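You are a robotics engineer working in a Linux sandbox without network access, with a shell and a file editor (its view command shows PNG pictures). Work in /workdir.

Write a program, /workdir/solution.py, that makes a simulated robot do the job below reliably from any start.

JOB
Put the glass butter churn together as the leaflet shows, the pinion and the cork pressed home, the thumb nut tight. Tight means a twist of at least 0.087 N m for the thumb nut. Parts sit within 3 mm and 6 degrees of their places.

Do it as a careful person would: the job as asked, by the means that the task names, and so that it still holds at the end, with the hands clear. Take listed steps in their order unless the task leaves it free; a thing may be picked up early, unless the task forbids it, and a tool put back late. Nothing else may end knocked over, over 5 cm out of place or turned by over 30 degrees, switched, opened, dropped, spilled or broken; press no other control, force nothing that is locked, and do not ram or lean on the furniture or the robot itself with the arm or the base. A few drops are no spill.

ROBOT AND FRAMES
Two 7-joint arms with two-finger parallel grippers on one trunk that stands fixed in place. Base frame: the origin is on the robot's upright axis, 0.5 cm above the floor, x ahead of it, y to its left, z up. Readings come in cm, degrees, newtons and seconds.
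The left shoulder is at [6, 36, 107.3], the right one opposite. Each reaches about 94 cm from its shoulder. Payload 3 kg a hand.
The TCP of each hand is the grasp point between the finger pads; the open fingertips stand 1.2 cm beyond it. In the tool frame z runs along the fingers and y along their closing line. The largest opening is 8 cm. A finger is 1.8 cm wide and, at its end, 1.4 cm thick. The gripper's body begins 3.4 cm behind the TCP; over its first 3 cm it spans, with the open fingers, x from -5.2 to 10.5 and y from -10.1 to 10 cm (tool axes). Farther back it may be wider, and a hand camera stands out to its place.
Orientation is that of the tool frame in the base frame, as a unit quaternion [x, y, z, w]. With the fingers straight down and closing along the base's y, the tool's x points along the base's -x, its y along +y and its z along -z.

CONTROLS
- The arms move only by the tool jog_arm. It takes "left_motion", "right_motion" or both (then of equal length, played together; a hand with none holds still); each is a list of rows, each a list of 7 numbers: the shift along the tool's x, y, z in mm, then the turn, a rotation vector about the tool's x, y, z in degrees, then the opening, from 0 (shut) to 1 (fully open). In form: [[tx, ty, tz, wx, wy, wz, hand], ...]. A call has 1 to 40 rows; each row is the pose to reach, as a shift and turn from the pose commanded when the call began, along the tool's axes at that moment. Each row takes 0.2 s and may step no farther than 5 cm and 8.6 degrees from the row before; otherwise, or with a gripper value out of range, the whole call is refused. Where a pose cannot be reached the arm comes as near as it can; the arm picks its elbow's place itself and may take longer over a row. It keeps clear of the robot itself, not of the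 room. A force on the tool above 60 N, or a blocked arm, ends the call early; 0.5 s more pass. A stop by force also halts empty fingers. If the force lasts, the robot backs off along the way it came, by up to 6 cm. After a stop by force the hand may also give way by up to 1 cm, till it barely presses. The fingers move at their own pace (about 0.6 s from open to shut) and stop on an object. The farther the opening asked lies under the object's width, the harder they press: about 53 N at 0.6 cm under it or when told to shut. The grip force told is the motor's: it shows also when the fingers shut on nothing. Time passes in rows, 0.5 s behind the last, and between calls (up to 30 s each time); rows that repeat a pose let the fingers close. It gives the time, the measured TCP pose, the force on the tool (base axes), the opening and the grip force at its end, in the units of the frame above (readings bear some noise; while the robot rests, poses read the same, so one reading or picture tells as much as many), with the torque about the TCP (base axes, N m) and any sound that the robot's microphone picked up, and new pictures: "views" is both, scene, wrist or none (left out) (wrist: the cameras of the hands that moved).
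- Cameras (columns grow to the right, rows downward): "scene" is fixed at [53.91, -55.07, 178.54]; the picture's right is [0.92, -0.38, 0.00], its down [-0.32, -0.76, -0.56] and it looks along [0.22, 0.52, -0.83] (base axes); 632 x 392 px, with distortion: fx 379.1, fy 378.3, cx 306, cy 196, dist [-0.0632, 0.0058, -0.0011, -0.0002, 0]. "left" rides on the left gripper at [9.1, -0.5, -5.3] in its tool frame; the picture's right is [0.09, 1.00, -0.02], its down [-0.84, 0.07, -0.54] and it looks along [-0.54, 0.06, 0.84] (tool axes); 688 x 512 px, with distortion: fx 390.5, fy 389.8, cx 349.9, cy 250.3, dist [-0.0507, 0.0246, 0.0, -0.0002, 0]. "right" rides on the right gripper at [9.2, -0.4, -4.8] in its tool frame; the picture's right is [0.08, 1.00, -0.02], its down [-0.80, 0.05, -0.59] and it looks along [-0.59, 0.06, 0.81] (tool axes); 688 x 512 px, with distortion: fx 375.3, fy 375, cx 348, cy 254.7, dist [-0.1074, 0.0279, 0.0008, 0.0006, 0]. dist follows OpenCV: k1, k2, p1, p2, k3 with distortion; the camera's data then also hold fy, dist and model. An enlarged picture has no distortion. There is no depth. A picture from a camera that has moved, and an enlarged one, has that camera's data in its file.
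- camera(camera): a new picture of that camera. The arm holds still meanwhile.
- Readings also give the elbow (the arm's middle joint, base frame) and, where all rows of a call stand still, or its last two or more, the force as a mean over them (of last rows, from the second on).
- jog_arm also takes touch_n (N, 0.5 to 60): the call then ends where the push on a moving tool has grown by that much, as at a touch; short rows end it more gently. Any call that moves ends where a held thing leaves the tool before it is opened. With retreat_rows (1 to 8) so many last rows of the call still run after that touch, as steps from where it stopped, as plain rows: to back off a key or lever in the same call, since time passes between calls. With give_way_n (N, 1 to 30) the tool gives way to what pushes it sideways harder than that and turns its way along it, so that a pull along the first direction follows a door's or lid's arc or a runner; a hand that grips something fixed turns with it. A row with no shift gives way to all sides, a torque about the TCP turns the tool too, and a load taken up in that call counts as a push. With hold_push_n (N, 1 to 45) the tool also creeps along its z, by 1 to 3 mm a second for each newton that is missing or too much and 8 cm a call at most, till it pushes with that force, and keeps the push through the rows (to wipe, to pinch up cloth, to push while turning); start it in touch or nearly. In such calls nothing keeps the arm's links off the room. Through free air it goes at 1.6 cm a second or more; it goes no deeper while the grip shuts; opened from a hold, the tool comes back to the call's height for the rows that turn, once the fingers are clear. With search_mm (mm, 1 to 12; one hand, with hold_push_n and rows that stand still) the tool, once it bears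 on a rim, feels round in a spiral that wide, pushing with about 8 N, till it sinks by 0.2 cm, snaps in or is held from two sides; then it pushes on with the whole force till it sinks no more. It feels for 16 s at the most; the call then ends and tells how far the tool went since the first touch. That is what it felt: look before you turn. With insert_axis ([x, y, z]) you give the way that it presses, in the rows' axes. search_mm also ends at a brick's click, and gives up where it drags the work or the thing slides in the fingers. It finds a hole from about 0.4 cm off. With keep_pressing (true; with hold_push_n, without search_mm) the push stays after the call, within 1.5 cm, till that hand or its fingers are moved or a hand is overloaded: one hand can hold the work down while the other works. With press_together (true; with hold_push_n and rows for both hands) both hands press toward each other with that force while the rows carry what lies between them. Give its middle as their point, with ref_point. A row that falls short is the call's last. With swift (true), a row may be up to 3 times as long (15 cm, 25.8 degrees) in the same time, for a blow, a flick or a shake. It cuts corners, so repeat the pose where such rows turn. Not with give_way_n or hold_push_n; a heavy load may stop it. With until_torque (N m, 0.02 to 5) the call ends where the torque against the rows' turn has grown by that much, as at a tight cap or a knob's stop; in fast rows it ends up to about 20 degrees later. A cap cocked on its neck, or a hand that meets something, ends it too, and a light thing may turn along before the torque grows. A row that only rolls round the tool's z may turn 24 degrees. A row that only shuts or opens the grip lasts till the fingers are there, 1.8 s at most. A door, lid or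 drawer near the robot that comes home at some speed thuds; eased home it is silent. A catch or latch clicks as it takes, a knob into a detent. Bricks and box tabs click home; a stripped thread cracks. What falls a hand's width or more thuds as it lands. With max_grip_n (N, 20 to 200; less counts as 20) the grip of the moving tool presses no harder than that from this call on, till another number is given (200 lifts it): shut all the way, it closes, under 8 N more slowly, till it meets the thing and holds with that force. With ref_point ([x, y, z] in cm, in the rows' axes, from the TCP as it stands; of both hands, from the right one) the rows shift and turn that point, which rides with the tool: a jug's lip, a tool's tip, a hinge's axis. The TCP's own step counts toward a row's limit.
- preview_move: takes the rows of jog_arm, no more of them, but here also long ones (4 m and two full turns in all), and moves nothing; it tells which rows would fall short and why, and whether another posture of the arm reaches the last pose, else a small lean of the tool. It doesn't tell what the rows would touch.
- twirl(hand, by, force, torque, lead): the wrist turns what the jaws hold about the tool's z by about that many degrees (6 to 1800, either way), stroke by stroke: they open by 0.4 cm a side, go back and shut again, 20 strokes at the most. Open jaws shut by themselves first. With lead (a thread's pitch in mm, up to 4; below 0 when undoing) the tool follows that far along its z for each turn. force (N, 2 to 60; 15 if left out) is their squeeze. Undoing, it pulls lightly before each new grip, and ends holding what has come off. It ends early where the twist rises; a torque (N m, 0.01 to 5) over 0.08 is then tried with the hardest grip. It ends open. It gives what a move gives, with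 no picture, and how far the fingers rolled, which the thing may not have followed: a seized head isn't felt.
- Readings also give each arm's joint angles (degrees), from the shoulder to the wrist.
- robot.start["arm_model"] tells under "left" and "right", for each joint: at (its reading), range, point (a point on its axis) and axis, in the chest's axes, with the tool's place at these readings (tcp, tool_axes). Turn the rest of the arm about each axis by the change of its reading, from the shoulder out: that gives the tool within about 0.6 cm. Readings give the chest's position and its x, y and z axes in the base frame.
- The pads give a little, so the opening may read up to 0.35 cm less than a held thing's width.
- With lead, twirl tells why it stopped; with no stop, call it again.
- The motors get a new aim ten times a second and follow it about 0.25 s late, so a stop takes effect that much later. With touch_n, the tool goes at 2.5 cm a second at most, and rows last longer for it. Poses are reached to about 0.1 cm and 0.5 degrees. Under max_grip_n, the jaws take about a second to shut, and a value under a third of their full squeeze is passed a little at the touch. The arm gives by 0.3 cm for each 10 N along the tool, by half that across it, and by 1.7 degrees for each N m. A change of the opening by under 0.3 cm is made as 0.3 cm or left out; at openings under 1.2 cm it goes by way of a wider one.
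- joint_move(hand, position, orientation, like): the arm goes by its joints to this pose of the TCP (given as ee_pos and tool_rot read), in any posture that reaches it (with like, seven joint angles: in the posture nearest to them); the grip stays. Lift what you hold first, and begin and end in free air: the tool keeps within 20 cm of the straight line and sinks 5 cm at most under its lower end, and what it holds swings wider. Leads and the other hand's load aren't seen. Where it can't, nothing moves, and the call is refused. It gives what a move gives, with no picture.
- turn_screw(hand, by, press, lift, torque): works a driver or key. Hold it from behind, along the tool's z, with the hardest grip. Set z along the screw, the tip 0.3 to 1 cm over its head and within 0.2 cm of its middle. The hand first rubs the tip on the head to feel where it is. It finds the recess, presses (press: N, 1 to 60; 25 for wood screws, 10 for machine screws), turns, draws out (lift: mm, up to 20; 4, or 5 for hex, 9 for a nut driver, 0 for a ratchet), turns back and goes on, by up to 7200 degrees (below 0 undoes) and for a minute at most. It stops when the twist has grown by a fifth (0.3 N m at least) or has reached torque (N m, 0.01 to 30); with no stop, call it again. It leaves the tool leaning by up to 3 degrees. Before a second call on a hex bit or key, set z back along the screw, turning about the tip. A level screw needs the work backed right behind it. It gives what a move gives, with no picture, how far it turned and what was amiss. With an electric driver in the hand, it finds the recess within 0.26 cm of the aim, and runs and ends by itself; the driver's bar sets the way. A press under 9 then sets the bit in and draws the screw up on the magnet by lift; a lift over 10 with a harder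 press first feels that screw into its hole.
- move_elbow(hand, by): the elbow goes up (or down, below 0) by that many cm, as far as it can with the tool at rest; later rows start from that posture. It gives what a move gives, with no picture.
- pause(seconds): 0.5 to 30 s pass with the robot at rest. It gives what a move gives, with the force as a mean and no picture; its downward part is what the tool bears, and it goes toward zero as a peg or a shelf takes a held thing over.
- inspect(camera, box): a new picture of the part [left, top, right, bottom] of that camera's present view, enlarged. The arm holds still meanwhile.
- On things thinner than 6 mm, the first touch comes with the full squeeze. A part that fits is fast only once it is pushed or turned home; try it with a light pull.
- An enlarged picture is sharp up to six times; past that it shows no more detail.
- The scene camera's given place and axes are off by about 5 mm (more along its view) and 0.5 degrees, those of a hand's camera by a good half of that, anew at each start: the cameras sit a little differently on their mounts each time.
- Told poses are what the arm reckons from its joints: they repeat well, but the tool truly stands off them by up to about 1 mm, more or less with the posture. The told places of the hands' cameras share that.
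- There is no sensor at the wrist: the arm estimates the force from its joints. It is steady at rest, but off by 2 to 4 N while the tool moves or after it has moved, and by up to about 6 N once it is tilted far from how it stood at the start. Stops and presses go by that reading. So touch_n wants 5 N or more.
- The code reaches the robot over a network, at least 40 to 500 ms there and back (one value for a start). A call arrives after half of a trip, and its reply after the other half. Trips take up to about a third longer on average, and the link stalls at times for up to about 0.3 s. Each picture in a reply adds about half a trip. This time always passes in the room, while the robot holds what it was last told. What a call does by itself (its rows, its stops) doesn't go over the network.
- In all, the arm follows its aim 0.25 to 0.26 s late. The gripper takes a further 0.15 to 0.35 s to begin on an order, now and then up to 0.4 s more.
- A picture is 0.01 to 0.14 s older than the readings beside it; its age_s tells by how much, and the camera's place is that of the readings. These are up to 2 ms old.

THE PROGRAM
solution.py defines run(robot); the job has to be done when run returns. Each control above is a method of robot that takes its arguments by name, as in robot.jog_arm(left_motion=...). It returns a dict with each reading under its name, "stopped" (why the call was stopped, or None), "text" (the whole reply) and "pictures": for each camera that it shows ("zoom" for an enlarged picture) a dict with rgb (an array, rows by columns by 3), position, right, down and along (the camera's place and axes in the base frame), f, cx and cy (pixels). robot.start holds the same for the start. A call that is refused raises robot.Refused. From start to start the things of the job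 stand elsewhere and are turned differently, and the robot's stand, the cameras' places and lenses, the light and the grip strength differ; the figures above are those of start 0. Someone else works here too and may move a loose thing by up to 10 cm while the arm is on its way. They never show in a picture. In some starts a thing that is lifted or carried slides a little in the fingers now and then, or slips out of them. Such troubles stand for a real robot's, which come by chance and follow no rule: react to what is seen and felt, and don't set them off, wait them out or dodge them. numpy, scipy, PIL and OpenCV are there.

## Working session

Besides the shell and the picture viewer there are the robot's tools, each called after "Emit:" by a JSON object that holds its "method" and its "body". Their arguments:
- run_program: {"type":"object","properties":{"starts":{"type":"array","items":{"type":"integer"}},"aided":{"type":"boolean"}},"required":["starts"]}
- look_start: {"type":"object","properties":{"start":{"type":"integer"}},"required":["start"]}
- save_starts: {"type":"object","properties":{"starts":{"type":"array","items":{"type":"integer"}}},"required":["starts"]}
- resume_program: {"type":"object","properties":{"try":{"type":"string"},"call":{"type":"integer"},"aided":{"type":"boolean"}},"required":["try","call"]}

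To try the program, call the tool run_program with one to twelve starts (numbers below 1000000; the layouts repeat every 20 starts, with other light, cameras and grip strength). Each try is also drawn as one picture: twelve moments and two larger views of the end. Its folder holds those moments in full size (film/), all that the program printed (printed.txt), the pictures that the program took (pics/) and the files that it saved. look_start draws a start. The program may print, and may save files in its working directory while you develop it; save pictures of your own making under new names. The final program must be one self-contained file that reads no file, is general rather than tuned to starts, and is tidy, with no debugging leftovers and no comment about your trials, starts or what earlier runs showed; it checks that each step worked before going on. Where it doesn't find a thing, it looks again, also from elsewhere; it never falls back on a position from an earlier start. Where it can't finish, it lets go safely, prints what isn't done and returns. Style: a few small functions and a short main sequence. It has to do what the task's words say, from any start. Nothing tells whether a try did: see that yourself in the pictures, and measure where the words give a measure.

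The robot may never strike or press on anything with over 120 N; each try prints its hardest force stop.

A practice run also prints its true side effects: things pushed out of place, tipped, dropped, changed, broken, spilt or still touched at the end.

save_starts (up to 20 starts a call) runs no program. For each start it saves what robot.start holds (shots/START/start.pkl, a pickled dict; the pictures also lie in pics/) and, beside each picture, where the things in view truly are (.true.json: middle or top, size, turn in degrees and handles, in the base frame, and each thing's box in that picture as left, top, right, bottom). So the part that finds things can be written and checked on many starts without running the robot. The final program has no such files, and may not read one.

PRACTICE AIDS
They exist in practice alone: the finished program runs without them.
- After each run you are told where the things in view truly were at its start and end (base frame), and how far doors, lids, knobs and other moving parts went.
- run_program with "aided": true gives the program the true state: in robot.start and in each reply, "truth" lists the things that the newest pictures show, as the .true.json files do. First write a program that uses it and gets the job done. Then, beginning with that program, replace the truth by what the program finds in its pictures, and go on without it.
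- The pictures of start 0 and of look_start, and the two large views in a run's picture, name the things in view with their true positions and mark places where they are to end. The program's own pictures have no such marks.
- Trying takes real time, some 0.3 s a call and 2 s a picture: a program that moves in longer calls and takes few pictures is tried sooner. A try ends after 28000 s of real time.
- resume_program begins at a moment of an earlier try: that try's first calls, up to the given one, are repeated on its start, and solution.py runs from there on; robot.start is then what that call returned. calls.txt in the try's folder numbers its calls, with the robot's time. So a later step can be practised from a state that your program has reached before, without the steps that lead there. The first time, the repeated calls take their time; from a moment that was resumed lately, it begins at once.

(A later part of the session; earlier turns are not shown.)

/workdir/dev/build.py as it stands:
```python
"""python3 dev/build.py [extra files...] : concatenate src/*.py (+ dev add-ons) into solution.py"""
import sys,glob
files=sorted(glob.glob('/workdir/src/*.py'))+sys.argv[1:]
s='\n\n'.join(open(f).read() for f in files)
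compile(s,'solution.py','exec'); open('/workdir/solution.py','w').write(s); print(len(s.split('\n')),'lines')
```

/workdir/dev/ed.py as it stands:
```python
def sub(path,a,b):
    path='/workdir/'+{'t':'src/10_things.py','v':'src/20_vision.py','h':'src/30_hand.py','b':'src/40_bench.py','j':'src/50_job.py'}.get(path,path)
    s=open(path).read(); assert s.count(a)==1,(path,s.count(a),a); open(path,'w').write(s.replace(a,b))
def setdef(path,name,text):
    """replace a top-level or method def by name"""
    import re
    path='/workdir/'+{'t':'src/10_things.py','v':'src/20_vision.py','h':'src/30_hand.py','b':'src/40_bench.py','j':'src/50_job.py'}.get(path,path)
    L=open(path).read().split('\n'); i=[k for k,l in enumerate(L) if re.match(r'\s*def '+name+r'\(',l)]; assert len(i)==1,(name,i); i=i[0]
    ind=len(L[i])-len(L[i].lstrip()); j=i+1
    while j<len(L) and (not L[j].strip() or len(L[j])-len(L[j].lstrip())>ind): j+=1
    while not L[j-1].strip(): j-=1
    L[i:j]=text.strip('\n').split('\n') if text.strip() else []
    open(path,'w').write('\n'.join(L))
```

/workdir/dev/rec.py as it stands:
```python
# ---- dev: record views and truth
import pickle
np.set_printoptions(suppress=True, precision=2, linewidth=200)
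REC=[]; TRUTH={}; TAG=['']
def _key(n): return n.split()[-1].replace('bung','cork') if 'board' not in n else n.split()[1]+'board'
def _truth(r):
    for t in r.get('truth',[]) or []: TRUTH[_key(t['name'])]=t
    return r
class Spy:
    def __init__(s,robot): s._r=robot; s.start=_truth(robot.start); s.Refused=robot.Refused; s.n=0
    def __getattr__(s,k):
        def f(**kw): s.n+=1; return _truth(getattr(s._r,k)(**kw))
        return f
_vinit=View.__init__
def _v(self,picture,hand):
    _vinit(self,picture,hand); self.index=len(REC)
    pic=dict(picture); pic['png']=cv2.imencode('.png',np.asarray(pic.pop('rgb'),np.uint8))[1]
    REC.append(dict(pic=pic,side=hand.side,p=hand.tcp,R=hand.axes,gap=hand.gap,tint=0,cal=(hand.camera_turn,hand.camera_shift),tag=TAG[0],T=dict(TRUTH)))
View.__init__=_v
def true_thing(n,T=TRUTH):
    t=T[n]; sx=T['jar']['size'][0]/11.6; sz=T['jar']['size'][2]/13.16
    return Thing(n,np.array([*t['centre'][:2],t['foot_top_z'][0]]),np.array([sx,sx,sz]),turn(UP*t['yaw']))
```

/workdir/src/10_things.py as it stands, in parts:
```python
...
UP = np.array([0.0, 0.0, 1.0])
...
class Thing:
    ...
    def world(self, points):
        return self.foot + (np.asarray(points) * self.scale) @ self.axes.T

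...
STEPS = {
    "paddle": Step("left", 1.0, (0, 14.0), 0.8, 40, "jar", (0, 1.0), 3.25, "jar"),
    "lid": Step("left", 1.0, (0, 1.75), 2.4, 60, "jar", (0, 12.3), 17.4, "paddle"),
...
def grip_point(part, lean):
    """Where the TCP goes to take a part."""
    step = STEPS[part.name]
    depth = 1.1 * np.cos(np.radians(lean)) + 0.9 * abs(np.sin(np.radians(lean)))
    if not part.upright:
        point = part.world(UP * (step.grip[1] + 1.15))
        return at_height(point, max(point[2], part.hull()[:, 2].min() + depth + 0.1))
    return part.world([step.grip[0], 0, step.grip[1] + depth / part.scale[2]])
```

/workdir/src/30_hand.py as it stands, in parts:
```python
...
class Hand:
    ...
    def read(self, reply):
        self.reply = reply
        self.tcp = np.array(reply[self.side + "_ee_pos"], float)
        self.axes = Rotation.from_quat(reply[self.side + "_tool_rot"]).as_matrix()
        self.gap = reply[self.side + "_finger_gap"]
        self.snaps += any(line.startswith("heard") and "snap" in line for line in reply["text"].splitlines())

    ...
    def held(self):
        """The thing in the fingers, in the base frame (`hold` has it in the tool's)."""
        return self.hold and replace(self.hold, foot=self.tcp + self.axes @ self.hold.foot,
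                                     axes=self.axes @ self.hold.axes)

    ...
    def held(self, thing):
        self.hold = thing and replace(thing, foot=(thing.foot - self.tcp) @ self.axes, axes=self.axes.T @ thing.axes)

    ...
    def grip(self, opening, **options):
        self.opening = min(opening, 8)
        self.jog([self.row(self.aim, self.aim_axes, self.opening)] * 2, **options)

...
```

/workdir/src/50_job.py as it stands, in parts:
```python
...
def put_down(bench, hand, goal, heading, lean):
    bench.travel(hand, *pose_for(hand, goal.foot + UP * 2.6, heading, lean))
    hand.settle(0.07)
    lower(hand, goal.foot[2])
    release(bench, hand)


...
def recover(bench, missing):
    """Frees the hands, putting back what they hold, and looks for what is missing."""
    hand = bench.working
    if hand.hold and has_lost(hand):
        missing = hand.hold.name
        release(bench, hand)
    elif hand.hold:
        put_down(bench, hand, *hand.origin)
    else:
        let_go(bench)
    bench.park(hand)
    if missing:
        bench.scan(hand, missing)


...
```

Emit:
{"method": "run_program", "body": {"starts": [107,108,110,111,112,113,114], "aided": true}}

```text
start 107: the program ran to its end; ended at 638 s after 380 calls; force stops 0; side effects: none; picture: runs/044_start107/film.png
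truly, at the start (base frame, cm): butter churn jar middle [72.3, 1.1, 93.3], turned 23.0 degrees; churn paddle middle [71.8, 36.4, 96.0], turned -74.0 degrees; churn lid middle [66.6, 23.2, 90.7], turned 20.0 degrees; crank wheel middle [69.5, -22.4, 92.0], turned 150.0 degrees; steel washer middle [72.5, -30.9, 88.9], turned 0.0 degrees; cork bung middle [72.4, -13.0, 89.1], turned 36.0 degrees; brass pinion middle [61.8, -13.0, 88.7], turned 116.0 degrees; thumb nut middle [62.5, -32.5, 88.6], turned -176.0 degrees; churn gear board middle [67.7, -22.4, 87.8], turned -90.0 degrees; churn lid board middle [69.4, 29.5, 88.5], turned -94.0 degrees; apple ring middle [85.2, -26.3, 87.1], turned -3.0 degrees; apple ring middle [85.1, -19.2, 87.1], turned -3.0 degrees
truly, at the end (base frame, cm): butter churn jar middle [72.2, 1.1, 93.3], turned 24.0 degrees; churn paddle middle [72.2, 1.1, 96.0], turned 31.0 degrees; churn lid middle [72.1, 1.2, 101.9], turned 5.0 degrees; crank wheel middle [76.2, 1.6, 105.4], turned 3.0 degrees; steel washer middle [76.1, 1.6, 103.6], turned 11.0 degrees; cork bung middle [69.3, 0.9, 101.0], turned 22.0 degrees; brass pinion middle [72.2, 1.1, 103.1], turned 124.0 degrees; thumb nut middle [76.1, 1.5, 105.5], turned -165.0 degrees; churn gear board middle [67.7, -22.4, 87.8], turned -90.0 degrees; churn lid board middle [69.4, 29.4, 88.5], turned -94.0 degrees; apple ring middle [85.2, -26.3, 87.1], turned -3.0 degrees; lettuce heart middle [90.0, 48.2, 89.2], turned -3.0 degrees; lettuce heart middle [90.3, 55.9, 89.4], turned -3.0 degrees; apple ring middle [85.1, -19.2, 87.1], turned -3.0 degrees; salad tray middle [90.3, 52.7, 87.5], turned -93.0 degrees; apple ring middle [85.0, -12.0, 87.1], turned -3.0 degrees
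truly, parts that move: kitchen scale tare button slides from 0 (shut) to 2 (open) mm: -0 at the start, -0 to -0 on the way, -0 at the end; salad spinner crank turns from 0 (shut) to 360 (open) degrees: -0 at the start, -0 to -0 on the way, -0 at the end; salad spinner lid turns from 0 (shut) to 96 (open) degrees: -0 at the start, -0 to -0 on the way, -0 at the end; fruit dryer top tray slides from 0 (shut) to 169 (open) mm: 0 at the start, 0 to 0 on the way, 0 at the end; fruit dryer heat dial turns from 0 (shut) to 210 (open) degrees: 0 at the start, 0 to 0 on the way, 0 at the end; larder cupboard drawer slides from 0 (shut) to 573 (open) mm: 0 at the start, 0 to 0 on the way, 0 at the end; fruit dryer middle tray slides from 0 (shut) to 169 (open) mm: 0 at the start, 0 to 0 on the way, 0 at the end; fruit dryer bottom tray slides from 0 (shut) to 169 (open) mm: 0 at the start, 0 to 0 on the way, 0 at the end

start 108: the program ran to its end; ended at 488 s after 392 calls; force stops 0; side effects: none; picture: runs/044_start108/film.png
truly, at the start (base frame, cm): butter churn jar middle [75.7, -1.8, 97.9], turned 17.0 degrees; churn paddle middle [69.6, 40.9, 100.4], turned -165.0 degrees; churn lid middle [65.0, 23.2, 95.3], turned -114.0 degrees; crank wheel middle [71.6, -24.2, 96.7], turned 146.0 degrees; steel washer middle [74.3, -34.3, 93.7], turned -4.0 degrees; cork bung middle [75.8, -13.6, 93.8], turned 146.0 degrees; brass pinion middle [65.1, -16.3, 93.4], turned 22.0 degrees; thumb nut middle [64.6, -30.4, 93.4], turned 25.0 degrees; churn lid board middle [68.6, 30.8, 93.3], turned -93.0 degrees; breakfast bowl middle [91.6, 20.7, 95.3], turned -3.0 degrees; churn gear board middle [69.6, -24.1, 92.6], turned -94.0 degrees
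truly, at the end (base frame, cm): butter churn jar middle [75.5, -1.5, 97.9], turned 17.0 degrees; churn paddle middle [75.4, -1.6, 100.4], turned -163.0 degrees; churn lid middle [75.5, -1.6, 106.1], turned 19.0 degrees; crank wheel middle [80.2, -0.1, 109.5], turned 16.0 degrees; cork bung middle [72.4, -2.7, 105.3], turned 129.0 degrees; brass pinion middle [75.5, -1.6, 107.3], turned 31.0 degrees; thumb nut middle [80.0, -0.1, 109.7], turned 48.0 degrees; churn gear board middle [69.6, -24.1, 92.6], turned -94.0 degrees; churn lid board middle [68.6, 30.8, 93.3], turned -93.0 degrees; apple ring middle [87.1, -28.4, 91.9], turned 177.0 degrees; lettuce heart middle [92.0, 51.9, 94.4], turned -2.0 degrees; apple ring middle [87.0, -20.7, 92.0], turned -3.0 degrees; lettuce heart middle [92.2, 59.6, 94.6], turned -3.0 degrees; salad tray middle [92.3, 56.5, 92.5], turned -93.0 degrees
truly, parts that move: linen unit top drawer slides from 0 (shut) to 615 (open) mm: 0 at the start, 0 to 0 on the way, 0 at the end; fruit dryer heat dial turns from 0 (shut) to 210 (open) degrees: 0 at the start, 0 to 0 on the way, 0 at the end; fruit dryer top tray slides from 0 (shut) to 171 (open) mm: 0 at the start, 0 to 0 on the way, 0 at the end; fruit dryer middle tray slides from 0 (shut) to 171 (open) mm: 0 at the start, 0 to 0 on the way, 0 at the end; larder cupboard drawer slides from 0 (shut) to 615 (open) mm: 0 at the start, 0 to 0 on the way, 0 at the end; fruit dryer bottom tray slides from 0 (shut) to 171 (open) mm: 0 at the start, 0 to 0 on the way, 0 at the end

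start 110: the program ran to its end; ended at 585 s after 367 calls; force stops 0; side effects: none; picture: runs/044_start110/film.png
truly, at the start (base frame, cm): butter churn jar middle [73.8, -3.5, 91.8], turned -166.0 degrees; churn paddle middle [79.6, 23.2, 94.5], turned 20.0 degrees; churn lid middle [73.5, 14.4, 89.1], turned -83.0 degrees; crank wheel middle [73.5, -27.7, 90.4], turned 107.0 degrees; steel washer middle [78.0, -36.3, 87.3], turned -166.0 degrees; cork bung middle [77.3, -18.4, 87.5], turned 57.0 degrees; brass pinion middle [68.5, -17.9, 87.0], turned -131.0 degrees; thumb nut middle [67.6, -34.4, 87.0], turned 120.0 degrees; churn lid board middle [74.6, 18.1, 86.8], turned -100.0 degrees; breakfast bowl middle [94.9, 13.7, 88.3], turned 0.0 degrees
truly, at the end (base frame, cm): butter churn jar middle [73.6, -3.7, 91.8], turned -166.0 degrees; churn paddle middle [73.6, -3.7, 94.5], turned 8.0 degrees; churn lid middle [73.5, -3.8, 100.5], turned 17.0 degrees; crank wheel middle [77.5, -2.6, 104.0], turned 17.0 degrees; steel washer middle [77.5, -2.6, 102.2], turned -135.0 degrees; cork bung middle [70.8, -4.7, 99.6], turned 34.0 degrees; brass pinion middle [73.6, -3.7, 101.7], turned -132.0 degrees; thumb nut middle [77.4, -2.6, 104.0], turned 136.0 degrees; churn gear board middle [72.9, -28.1, 86.1], turned -88.0 degrees; churn lid board middle [74.6, 18.2, 86.8], turned -99.0 degrees; lettuce heart middle [94.0, 50.1, 87.8], turned -1.0 degrees; lettuce heart middle [94.0, 42.7, 87.6], turned 1.0 degrees; apple ring middle [92.8, -32.2, 85.4], turned 0.0 degrees; salad tray middle [94.1, 47.1, 85.8], turned -90.0 degrees; apple ring middle [92.4, -25.0, 85.4], turned 0.0 degrees
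truly, parts that move: linen unit top drawer slides from 0 (shut) to 574 (open) mm: 0 at the start, 0 to 0 on the way, 0 at the end; kitchen scale tare button slides from 0 (shut) to 2 (open) mm: -0 at the start, -0 to -0 on the way, -0 at the end; linen unit second drawer slides from 0 (shut) to 574 (open) mm: 0 at the start, 0 to 0 on the way, 0 at the end; salad spinner crank turns from 0 (shut) to 360 (open) degrees: -0 at the start, -0 to -0 on the way, -0 at the end; fruit dryer heat dial turns from 0 (shut) to 210 (open) degrees: 0 at the start, 0 to 0 on the way, 0 at the end; larder cupboard drawer slides from 0 (shut) to 574 (open) mm: 0 at the start, 0 to 0 on the way, 0 at the end; fruit dryer top tray slides from 0 (shut) to 174 (open) mm: 0 at the start, 0 to 0 on the way, 0 at the end; fruit dryer middle tray slides from 0 (shut) to 174 (open) mm: 0 at the start, 0 to 0 on the way, 0 at the end

start 111: the program ran to its end; ended at 882 s after 524 calls; force stops 0; side effects: none; picture: runs/044_start111/film.png
truly, at the start (base frame, cm): butter churn jar middle [68.3, 12.2, 103.6], turned -138.0 degrees; churn paddle middle [70.9, 49.5, 106.4], turned -65.0 degrees; churn lid middle [65.2, 40.3, 100.7], turned 7.0 degrees; crank wheel middle [74.1, -16.8, 102.2], turned 158.0 degrees; steel washer middle [78.4, -25.4, 98.9], turned 8.0 degrees; cork bung middle [75.8, -6.5, 99.0], turned -40.0 degrees; brass pinion middle [67.5, -8.7, 98.6], turned 50.0 degrees; thumb nut middle [70.3, -25.9, 98.5], turned -20.0 degrees; churn gear board middle [72.2, -17.1, 97.6], turned -82.0 degrees; churn lid board middle [68.7, 43.4, 98.4], turned -105.0 degrees
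truly, at the end (base frame, cm): butter churn jar middle [68.3, 12.2, 103.6], turned -138.0 degrees; churn paddle middle [68.3, 12.3, 106.4], turned -153.0 degrees; churn lid middle [68.3, 12.3, 112.8], turned -1.0 degrees; crank wheel middle [72.6, 12.3, 116.5], turned 1.0 degrees; steel washer middle [72.5, 12.3, 114.6], turned -20.0 degrees; cork bung middle [65.2, 12.4, 111.8], turned -56.0 degrees; brass pinion middle [68.3, 12.3, 114.1], turned -1.0 degrees; thumb nut middle [72.6, 12.2, 116.5], turned -6.0 degrees; churn lid board middle [69.2, 42.4, 98.4], turned -106.0 degrees; churn gear board middle [72.2, -17.1, 97.6], turned -82.0 degrees; lettuce heart middle [84.8, 67.4, 99.4], turned 8.0 degrees; breakfast bowl middle [90.0, 35.4, 100.1], turned 7.0 degrees; salad tray middle [84.3, 72.5, 97.4], turned -84.0 degrees; lettuce heart middle [83.8, 75.8, 99.7], turned 6.0 degrees
truly, parts that move: linen unit top drawer slides from 0 (shut) to 645 (open) mm: 0 at the start, 0 to 0 on the way, 0 at the end; kitchen scale tare button slides from 0 (shut) to 2 (open) mm: -0 at the start, -0 to -0 on the way, -0 at the end; salad spinner crank turns from 0 (shut) to 360 (open) degrees: -0 at the start, -0 to -0 on the way, -0 at the end; linen unit second drawer slides from 0 (shut) to 645 (open) mm: 0 at the start, 0 to 0 on the way, 0 at the end; larder cupboard drawer slides from 0 (shut) to 645 (open) mm: 0 at the start, 0 to 0 on the way, 0 at the end; fruit dryer heat dial turns from 0 (shut) to 210 (open) degrees: 0 at the start, 0 to 0 on the way, 0 at the end; fruit dryer bottom tray slides from 0 (shut) to 196 (open) mm: 0 at the start, 0 to 0 on the way, 0 at the end; fruit dryer middle tray slides from 0 (shut) to 196 (open) mm: 0 at the start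, 0 to 0 on the way, 0 at the end

start 112: the program ran to its end; ended at 575 s after 355 calls; force stops 0; side effects: none; picture: runs/044_start112/film.png
truly, at the start (base frame, cm): butter churn jar middle [66.1, 1.3, 100.5], turned -69.0 degrees; churn paddle middle [69.2, 36.4, 103.1], turned 125.0 degrees; churn lid middle [64.9, 20.4, 97.9], turned -4.0 degrees; crank wheel middle [70.9, -26.6, 99.2], turned 47.0 degrees; steel washer middle [75.5, -35.2, 96.2], turned 2.0 degrees; cork bung middle [74.9, -16.1, 96.3], turned 2.0 degrees; brass pinion middle [66.9, -15.7, 95.9], turned 75.0 degrees; thumb nut middle [65.9, -37.4, 95.9], turned 106.0 degrees; churn gear board middle [70.2, -26.3, 95.0], turned -88.0 degrees; churn lid board middle [68.3, 27.0, 95.7], turned -97.0 degrees; apple ring middle [86.3, -31.0, 94.4], turned -2.0 degrees; apple ring middle [86.1, -23.2, 94.4], turned 178.0 degrees
truly, at the end (base frame, cm): butter churn jar middle [66.0, 1.4, 100.5], turned -67.0 degrees; churn paddle middle [65.9, 1.5, 103.1], turned 17.0 degrees; churn lid middle [65.8, 1.5, 108.9], turned 0.0 degrees; crank wheel middle [70.2, 1.6, 112.3], turned -1.0 degrees; steel washer middle [70.2, 1.5, 110.6], turned 11.0 degrees; cork bung middle [62.8, 1.5, 108.0], turned -29.0 degrees; brass pinion middle [65.8, 1.5, 110.1], turned 91.0 degrees; thumb nut middle [70.1, 1.5, 112.3], turned 118.0 degrees; churn gear board middle [69.6, -26.1, 95.0], turned -88.0 degrees; churn lid board middle [68.3, 27.1, 95.7], turned -97.0 degrees; apple ring middle [86.3, -31.0, 94.4], turned -2.0 degrees; lettuce heart middle [90.1, 49.4, 97.0], turned 0.0 degrees; apple ring middle [86.1, -23.2, 94.4], turned 178.0 degrees; lettuce heart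 middle [90.3, 58.1, 97.2], turned -3.0 degrees; salad tray middle [90.5, 54.7, 94.9], turned -92.0 degrees; apple ring middle [85.8, -15.4, 94.4], turned -2.0 degrees
truly, parts that move: kitchen scale tare button slides from 0 (shut) to 2 (open) mm: -0 at the start, -0 to -0 on the way, -0 at the end; larder cupboard drawer slides from 0 (shut) to 620 (open) mm: 0 at the start, 0 to 0 on the way, 0 at the end; fruit dryer heat dial turns from 0 (shut) to 210 (open) degrees: 0 at the start, 0 to 0 on the way, 0 at the end; fruit dryer top tray slides from 0 (shut) to 168 (open) mm: 0 at the start, 0 to 0 on the way, 0 at the end; fruit dryer middle tray slides from 0 (shut) to 168 (open) mm: 0 at the start, 0 to 0 on the way, 0 at the end; fruit dryer bottom tray slides from 0 (shut) to 168 (open) mm: 0 at the start, 0 to 0 on the way, 0 at the end

start 113: the program ran to its end; ended at 859 s after 507 calls; force stops 0; side effects: none; picture: runs/044_start113/film.png
truly, at the start (base frame, cm): butter churn jar middle [80.8, -9.3, 91.0], turned -133.0 degrees; churn paddle middle [79.2, 23.3, 93.4], turned 158.0 degrees; churn lid middle [75.7, 11.6, 88.6], turned -33.0 degrees; crank wheel middle [77.5, -35.2, 89.9], turned 143.0 degrees; steel washer middle [79.3, -44.0, 87.1], turned -7.0 degrees; cork bung middle [81.5, -26.3, 87.2], turned -7.0 degrees; brass pinion middle [73.1, -28.4, 86.8], turned -28.0 degrees; thumb nut middle [71.8, -42.7, 86.8], turned 178.0 degrees; churn lid board middle [77.7, 18.6, 86.7], turned -90.0 degrees; churn gear board middle [75.7, -35.0, 86.0], turned -97.0 degrees; breakfast bowl middle [98.4, 9.2, 88.4], turned -3.0 degrees
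truly, at the end (base frame, cm): butter churn jar middle [80.3, -8.9, 91.0], turned -133.0 degrees; churn paddle middle [80.3, -8.8, 93.4], turned 115.0 degrees; churn lid middle [80.2, -8.8, 98.7], turned 8.0 degrees; crank wheel middle [84.3, -8.2, 101.9], turned 8.0 degrees; cork bung middle [77.4, -9.2, 98.1], turned -2.0 degrees; brass pinion middle [80.3, -8.8, 99.9], turned -11.0 degrees; thumb nut middle [84.2, -8.2, 101.9], turned -147.0 degrees; churn gear board middle [75.7, -35.0, 86.0], turned -97.0 degrees; churn lid board middle [77.7, 18.6, 86.7], turned -90.0 degrees; apple ring middle [94.0, -35.8, 85.4], turned 177.0 degrees; apple ring middle [93.9, -28.8, 85.5], turned -3.0 degrees
truly, parts that move: linen unit top drawer slides from 0 (shut) to 565 (open) mm: 0 at the start, 0 to 0 on the way, 0 at the end; salad spinner crank turns from 0 (shut) to 360 (open) degrees: -0 at the start, -0 to -0 on the way, -0 at the end; linen unit second drawer slides from 0 (shut) to 565 (open) mm: 0 at the start, 0 to 0 on the way, 0 at the end; fruit dryer heat dial turns from 0 (shut) to 210 (open) degrees: 0 at the start, 0 to 0 on the way, 0 at the end; larder cupboard drawer slides from 0 (shut) to 565 (open) mm: 0 at the start, 0 to 0 on the way, 0 at the end; fruit dryer top tray slides from 0 (shut) to 149 (open) mm: 0 at the start, 0 to 0 on the way, 0 at the end; fruit dryer bottom tray slides from 0 (shut) to 149 (open) mm: 0 at the start, 0 to 0 on the way, 0 at the end; fruit dryer middle tray slides from 0 (shut) to 149 (open) mm: 0 at the start, 0 to 0 on the way, 0 at the end

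start 114: the program ran to its end; ended at 156 s after 97 calls; force stops 0; side effects: none; picture: runs/044_start114/film.png
truly, at the start (base frame, cm): butter churn jar middle [62.2, 7.8, 90.8], turned -133.0 degrees; churn paddle middle [68.1, 40.0, 93.2], turned -91.0 degrees; churn lid middle [66.2, 23.5, 88.4], turned -167.0 degrees; crank wheel middle [63.2, -19.4, 89.6], turned 144.0 degrees; steel washer middle [65.3, -28.0, 86.8], turned -6.0 degrees; cork bung middle [67.0, -10.4, 86.9], turned -130.0 degrees; brass pinion middle [56.5, -9.7, 86.6], turned -172.0 degrees; thumb nut middle [56.2, -29.3, 86.5], turned -111.0 degrees; churn lid board middle [67.6, 31.2, 86.4], turned -89.0 degrees; churn gear board middle [61.5, -19.2, 85.7], turned -96.0 degrees; breakfast bowl middle [86.9, 21.0, 88.0], turned -6.0 degrees
truly, at the end (base frame, cm): butter churn jar middle [62.2, 7.8, 90.8], turned -133.0 degrees; churn paddle middle [72.8, 32.4, 88.3], turned -103.0 degrees; churn lid middle [65.8, 23.3, 88.4], turned -168.0 degrees; crank wheel middle [63.2, -19.4, 89.6], turned 144.0 degrees; steel washer middle [65.3, -28.0, 86.8], turned -6.0 degrees; cork bung middle [67.0, -10.4, 86.9], turned -130.0 degrees; brass pinion middle [56.5, -9.7, 86.6], turned -172.0 degrees; thumb nut middle [56.2, -29.3, 86.5], turned -111.0 degrees; churn lid board middle [67.3, 30.9, 86.4], turned -90.0 degrees; churn gear board middle [61.5, -19.2, 85.7], turned -96.0 degrees; lettuce heart middle [88.7, 49.5, 87.4], turned -4.0 degrees; lettuce heart middle [89.3, 57.2, 87.6], turned -6.0 degrees; salad tray middle [89.3, 54.1, 85.5], turned -96.0 degrees; apple ring middle [80.5, -24.2, 85.1], turned 174.0 degrees; apple ring middle [80.8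, -17.0, 85.2], turned -6.0 degrees
truly, parts that move: linen unit top drawer slides from 0 (shut) to 570 (open) mm: 0 at the start, 0 to 0 on the way, 0 at the end; kitchen scale tare button slides from 0 (shut) to 2 (open) mm: -0 at the start, -0 to -0 on the way, -0 at the end; linen unit second drawer slides from 0 (shut) to 570 (open) mm: 0 at the start, 0 to 0 on the way, 0 at the end
```

```bash
cd /workdir && for r in runs/044*; do echo "== ${r#runs/} $(grep -o 'FINAL.*' $r/log.txt)"; grep -E 'PRINT|CRASH' $r/log.txt | grep -v "trouble: dropped" | tr -s ' ' | cut -c1-100 | head -6; done
```

```text
== 044_start107 FINAL pad 0.0/+0.0/0 lid 0.1/-0.0/0 pin 0.1/-0.0/0 whe 0.1/-0.0/0 was 0.1/+0.1/0 nut 0.1/+1.0/0 cor 0.1/+0.0/1
 70 #53 PRINT test drop
 550 #332 PRINT test drop
== 044_start108 FINAL pad 0.1/+0.0/0 lid 0.1/+0.0/0 pin 0.0/-0.1/0 whe 0.2/+0.0/0 was 0.1/-0.0/0 nut 0.1/+1.0/0 cor 0.0/-0.1/0
 60 #55 PRINT test drop
 434 #350 PRINT test drop
== 044_start110 FINAL pad 0.0/-0.0/0 lid 0.1/-0.0/0 pin 0.1/-0.1/0 whe 0.1/+0.0/0 was 0.1/-0.0/0 nut 0.0/+0.8/0 cor 0.1/-0.0/1
 69 #56 PRINT test drop
 434 #280 PRINT test drop
== 044_start111 FINAL pad 0.1/+0.0/0 lid 0.1/+0.0/0 pin 0.0/-0.1/0 whe 0.1/-0.0/0 was 0.2/-0.0/0 nut 0.1/+0.8/0 cor 0.1/-0.1/0
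 58 #51 PRINT trouble: the left hand did not arrive: stopped in row 2 (left hand): the held thing le
 212 #116 PRINT trouble: the paddle is not in the fingers
 291 #145 PRINT trouble: the paddle does not show between the fingers
 335 #168 PRINT trouble: the left hand did not arrive: stopped in row 7 (left hand): the held thing 
 529 #281 PRINT trouble: the right hand did not arrive: stopped in row 4 (right hand): the held thin
 725 #437 PRINT test drop
== 044_start112 FINAL pad 0.1/+0.0/0 lid 0.2/-0.1/0 pin 0.0/+0.0/0 whe 0.1/+0.0/0 was 0.1/+0.1/0 nut 0.0/+0.7/0 cor 0.0/+0.0/1
 74 #53 PRINT test drop
 429 #274 PRINT test drop
== 044_start113 FINAL pad 0.1/-0.0/0 lid 0.1/-0.1/0 pin 0.1/-0.0/0 whe 0.1/+0.1/0 was 0.1/+0.1/0 nut 0.0/+0.7/0 cor 0.0/+0.2/1
 90 #65 PRINT test drop
 179 #98 PRINT trouble: the paddle does not show between the fingers
 221 #121 PRINT trouble: the paddle is not in the fingers
 440 #218 PRINT trouble: the left hand did not arrive: stopped in row 4 (left hand): the held thing 
 764 #452 PRINT test drop
== 044_start114 FINAL pad 26.8/-2.1/90 lid 15.9/-10.3/0 pin 34.3/-3.0/0 whe 41.9/-1.8/0 was 50.6/-3.0/0 nut 52.1/-4.3/0 cor 34.3/-0.6/0
 52 #50 PRINT test drop
 127 #82 PRINT trouble: the paddle has slid down in the fingers
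 132 #85 PRINT trouble: the left hand did not arrive: out of reach
 133 #86 PRINT trouble: the left hand did not arrive: out of reach
 134 #87 PRINT trouble: the left hand did not arrive: out of reach
 136 #88 PRINT trouble: the left hand did not arrive: out of reach
```

```bash
cd /workdir && cp -r src src_044; awk '$1>=105 && $1<=133' runs/044_start114/log.txt | grep -v " plan " | tr -s ' ' | cut -c1-170 | head -14; echo; tail -14 runs/044_start113/log.txt | tr -s ' ' | cut -c1-170; echo; grep -B3 -E "not in the fingers|does not show" runs/044_start11[13]/log.txt -h | grep -v " plan " | tr -s ' ' | cut -c1-150
```

```text
 111 #69 glance paddle[68.36 34.43 87.44] y74 t91.0 ERR[ 0.25 0.07 -0.99] t90 v32 (paddle q0.83)
 114 #71 glance paddle[68.26 34.13 87.54] y74 t91.0 ERR[ 0.15 -0.27 -0.89] t90 v33 (paddle q0.80)
 114 #71 examine_fallen paddle[68.22 34.29 87.94] y75 t90.1 ERR[ 0.12 -0.06 -0.37] t90 q0.70 v[32, 33]
 114 #71 fallen_grip 11.55 -14.82 -25 
 114 #71 > lay_ready paddle
 114 #71 fallen_grip 0.26 -14.82 0 
 114 #71 > pick paddle -14.82 0
 124 #78 settle 0.07 2
 127 #82 check_hold paddle[68.4 34.24 84.65] y91 t70.0 ERR[-0.05 -0.1 -3.53] t90 q0.61 v[35] gap 0.72 in hand [-13.96 0.04 5.79]
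 127 #82 PRINT trouble: the paddle has slid down in the fingers
 127 #82 > recover 
 127 #82 > put_down paddle[68.22 34.29 87.94] y75 t90.1 ERR[ 0.22 -0.16 -2.87] t90 -14.82 0
 132 #85 jog set() None : row 3 (row 3: the arm is stretched; short by 4.7 cm and 0.0 degrees) [78.46 30.8 92.66] f [1.5, -1.5, -0.4] gap 0.72
 132 #85 PRINT trouble: the left hand did not arrive: out of reach

 826 #485 check_hold cork[ 74.69 -29.44 89.21] y53 t59.8 ERR[ 0.05 0.01 -0.09] t59 q0.87 v[141] gap 1.94 in hand [-1.24 -0.02 1.45]
 826 #485 > thread_on cork 10.53
 833 #489 glance pinion[80.32 -8.76 99.06] y80 t0.0 ERR[0.02 0.04 0.06] y91 t0 v142 (pinion q0.93)
 833 #490 find_entry [77.49 -9.15 97.49] ('q1.00 v[143]', array([77.51, -9.19, 97.46]))
 837 #493 check_hold cork[ 77.53 -9.14 101.25] y56 t0.1 ERR[ 0.03 0.06 -0.05] y57 t0 q0.87 v[144] gap 1.94 in hand [-1.26 -0.03 1.45]
 843 #497 settle 0.035 2
 845 #498 jog {'touch_n'} row 5 (right hand): touch [77.53 -9.14 99.38] f [0.9, -1.6, 2.2] gap 1.94
 846 #499 jog {'touch_n'} row 3 (right hand): touch [77.49 -9.17 99.38] f [0.9, -1.4, 1.9] gap 1.94
 846 #499 lower 0.51 
 849 #500 jog {'hold_push_n'} None heard: snap [77.47 -9.1 99. ] f [-0.2, -4.2, 45.1] gap 1.94
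 850 #501 press_home 
 858 #506 rest_at [ 57.01 -36.01 110.16] [-114.0, 44.9, 116.8, 142.9, -69.3, 40.0, -133.4] None
 858 #507 FINAL pad 0.1/-0.0/0 lid 0.1/-0.1/0 pin 0.1/-0.0/0 whe 0.1/+0.1/0 was 0.1/+0.1/0 nut 0.0/+0.7/0 cor 0.0/+0.2/1
 858 #507 END cpu 176 pics 145

 194 #107 > pick paddle 208.37 -25
 209 #114 settle 0.07 2
 212 #116 jog set() row 4 (left hand): the held thing left the tool [ 60.72 57.29 101.74] f [-1.5, 1.5, 1.1] gap 0.0
 212 #116 PRINT trouble: the paddle is not in the fingers
--
 274 #136 > pick paddle 209.03 -25
 288 #141 settle 0.07 0
 291 #145 PRINT trouble: the paddle does not show between the fingers
--
 163 #86 fallen_grip 9.52 -27.39 20 
 163 #86 > pick paddle -27.39 20
 176 #94 settle 0.07 3
 179 #98 PRINT trouble: the paddle does not show between the fingers
--
 206 #113 > pick paddle -27.34 20
 217 #119 settle 0.07 1
 221 #121 jog set() row 4 (left hand): the held thing left the tool [84.99 15.47 91.03] f [-0.5, 0.8, -0.7] gap 0.0
 221 #121 PRINT trouble: the paddle is not in the fingers
```

```bash
cd /workdir && python3 - <<'E'
exec(open('dev/ed.py').read())
sub('t','''        point = part.world(UP * (step.grip[1] + 1.15))
''','''        point = part.world(UP * (step.grip[1] + 1.15))
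        if part.name == "paddle" and lean >= 0:   # only to move it: near its weight
            point = part.world(UP * 10.8)
''')
sub('t','(0, 14.0), 0.8, 40,','(0, 14.0), 0.8, 60,')
sub('j','''    elif hand.hold:
        put_down(bench, hand, *hand.origin)''','''    elif hand.hold and hand.held.upright:
        put_down(bench, hand, *hand.origin)''')
E
python3 dev/build.py dev/rec.py dev/log.py
```

```text
1530 lines
```

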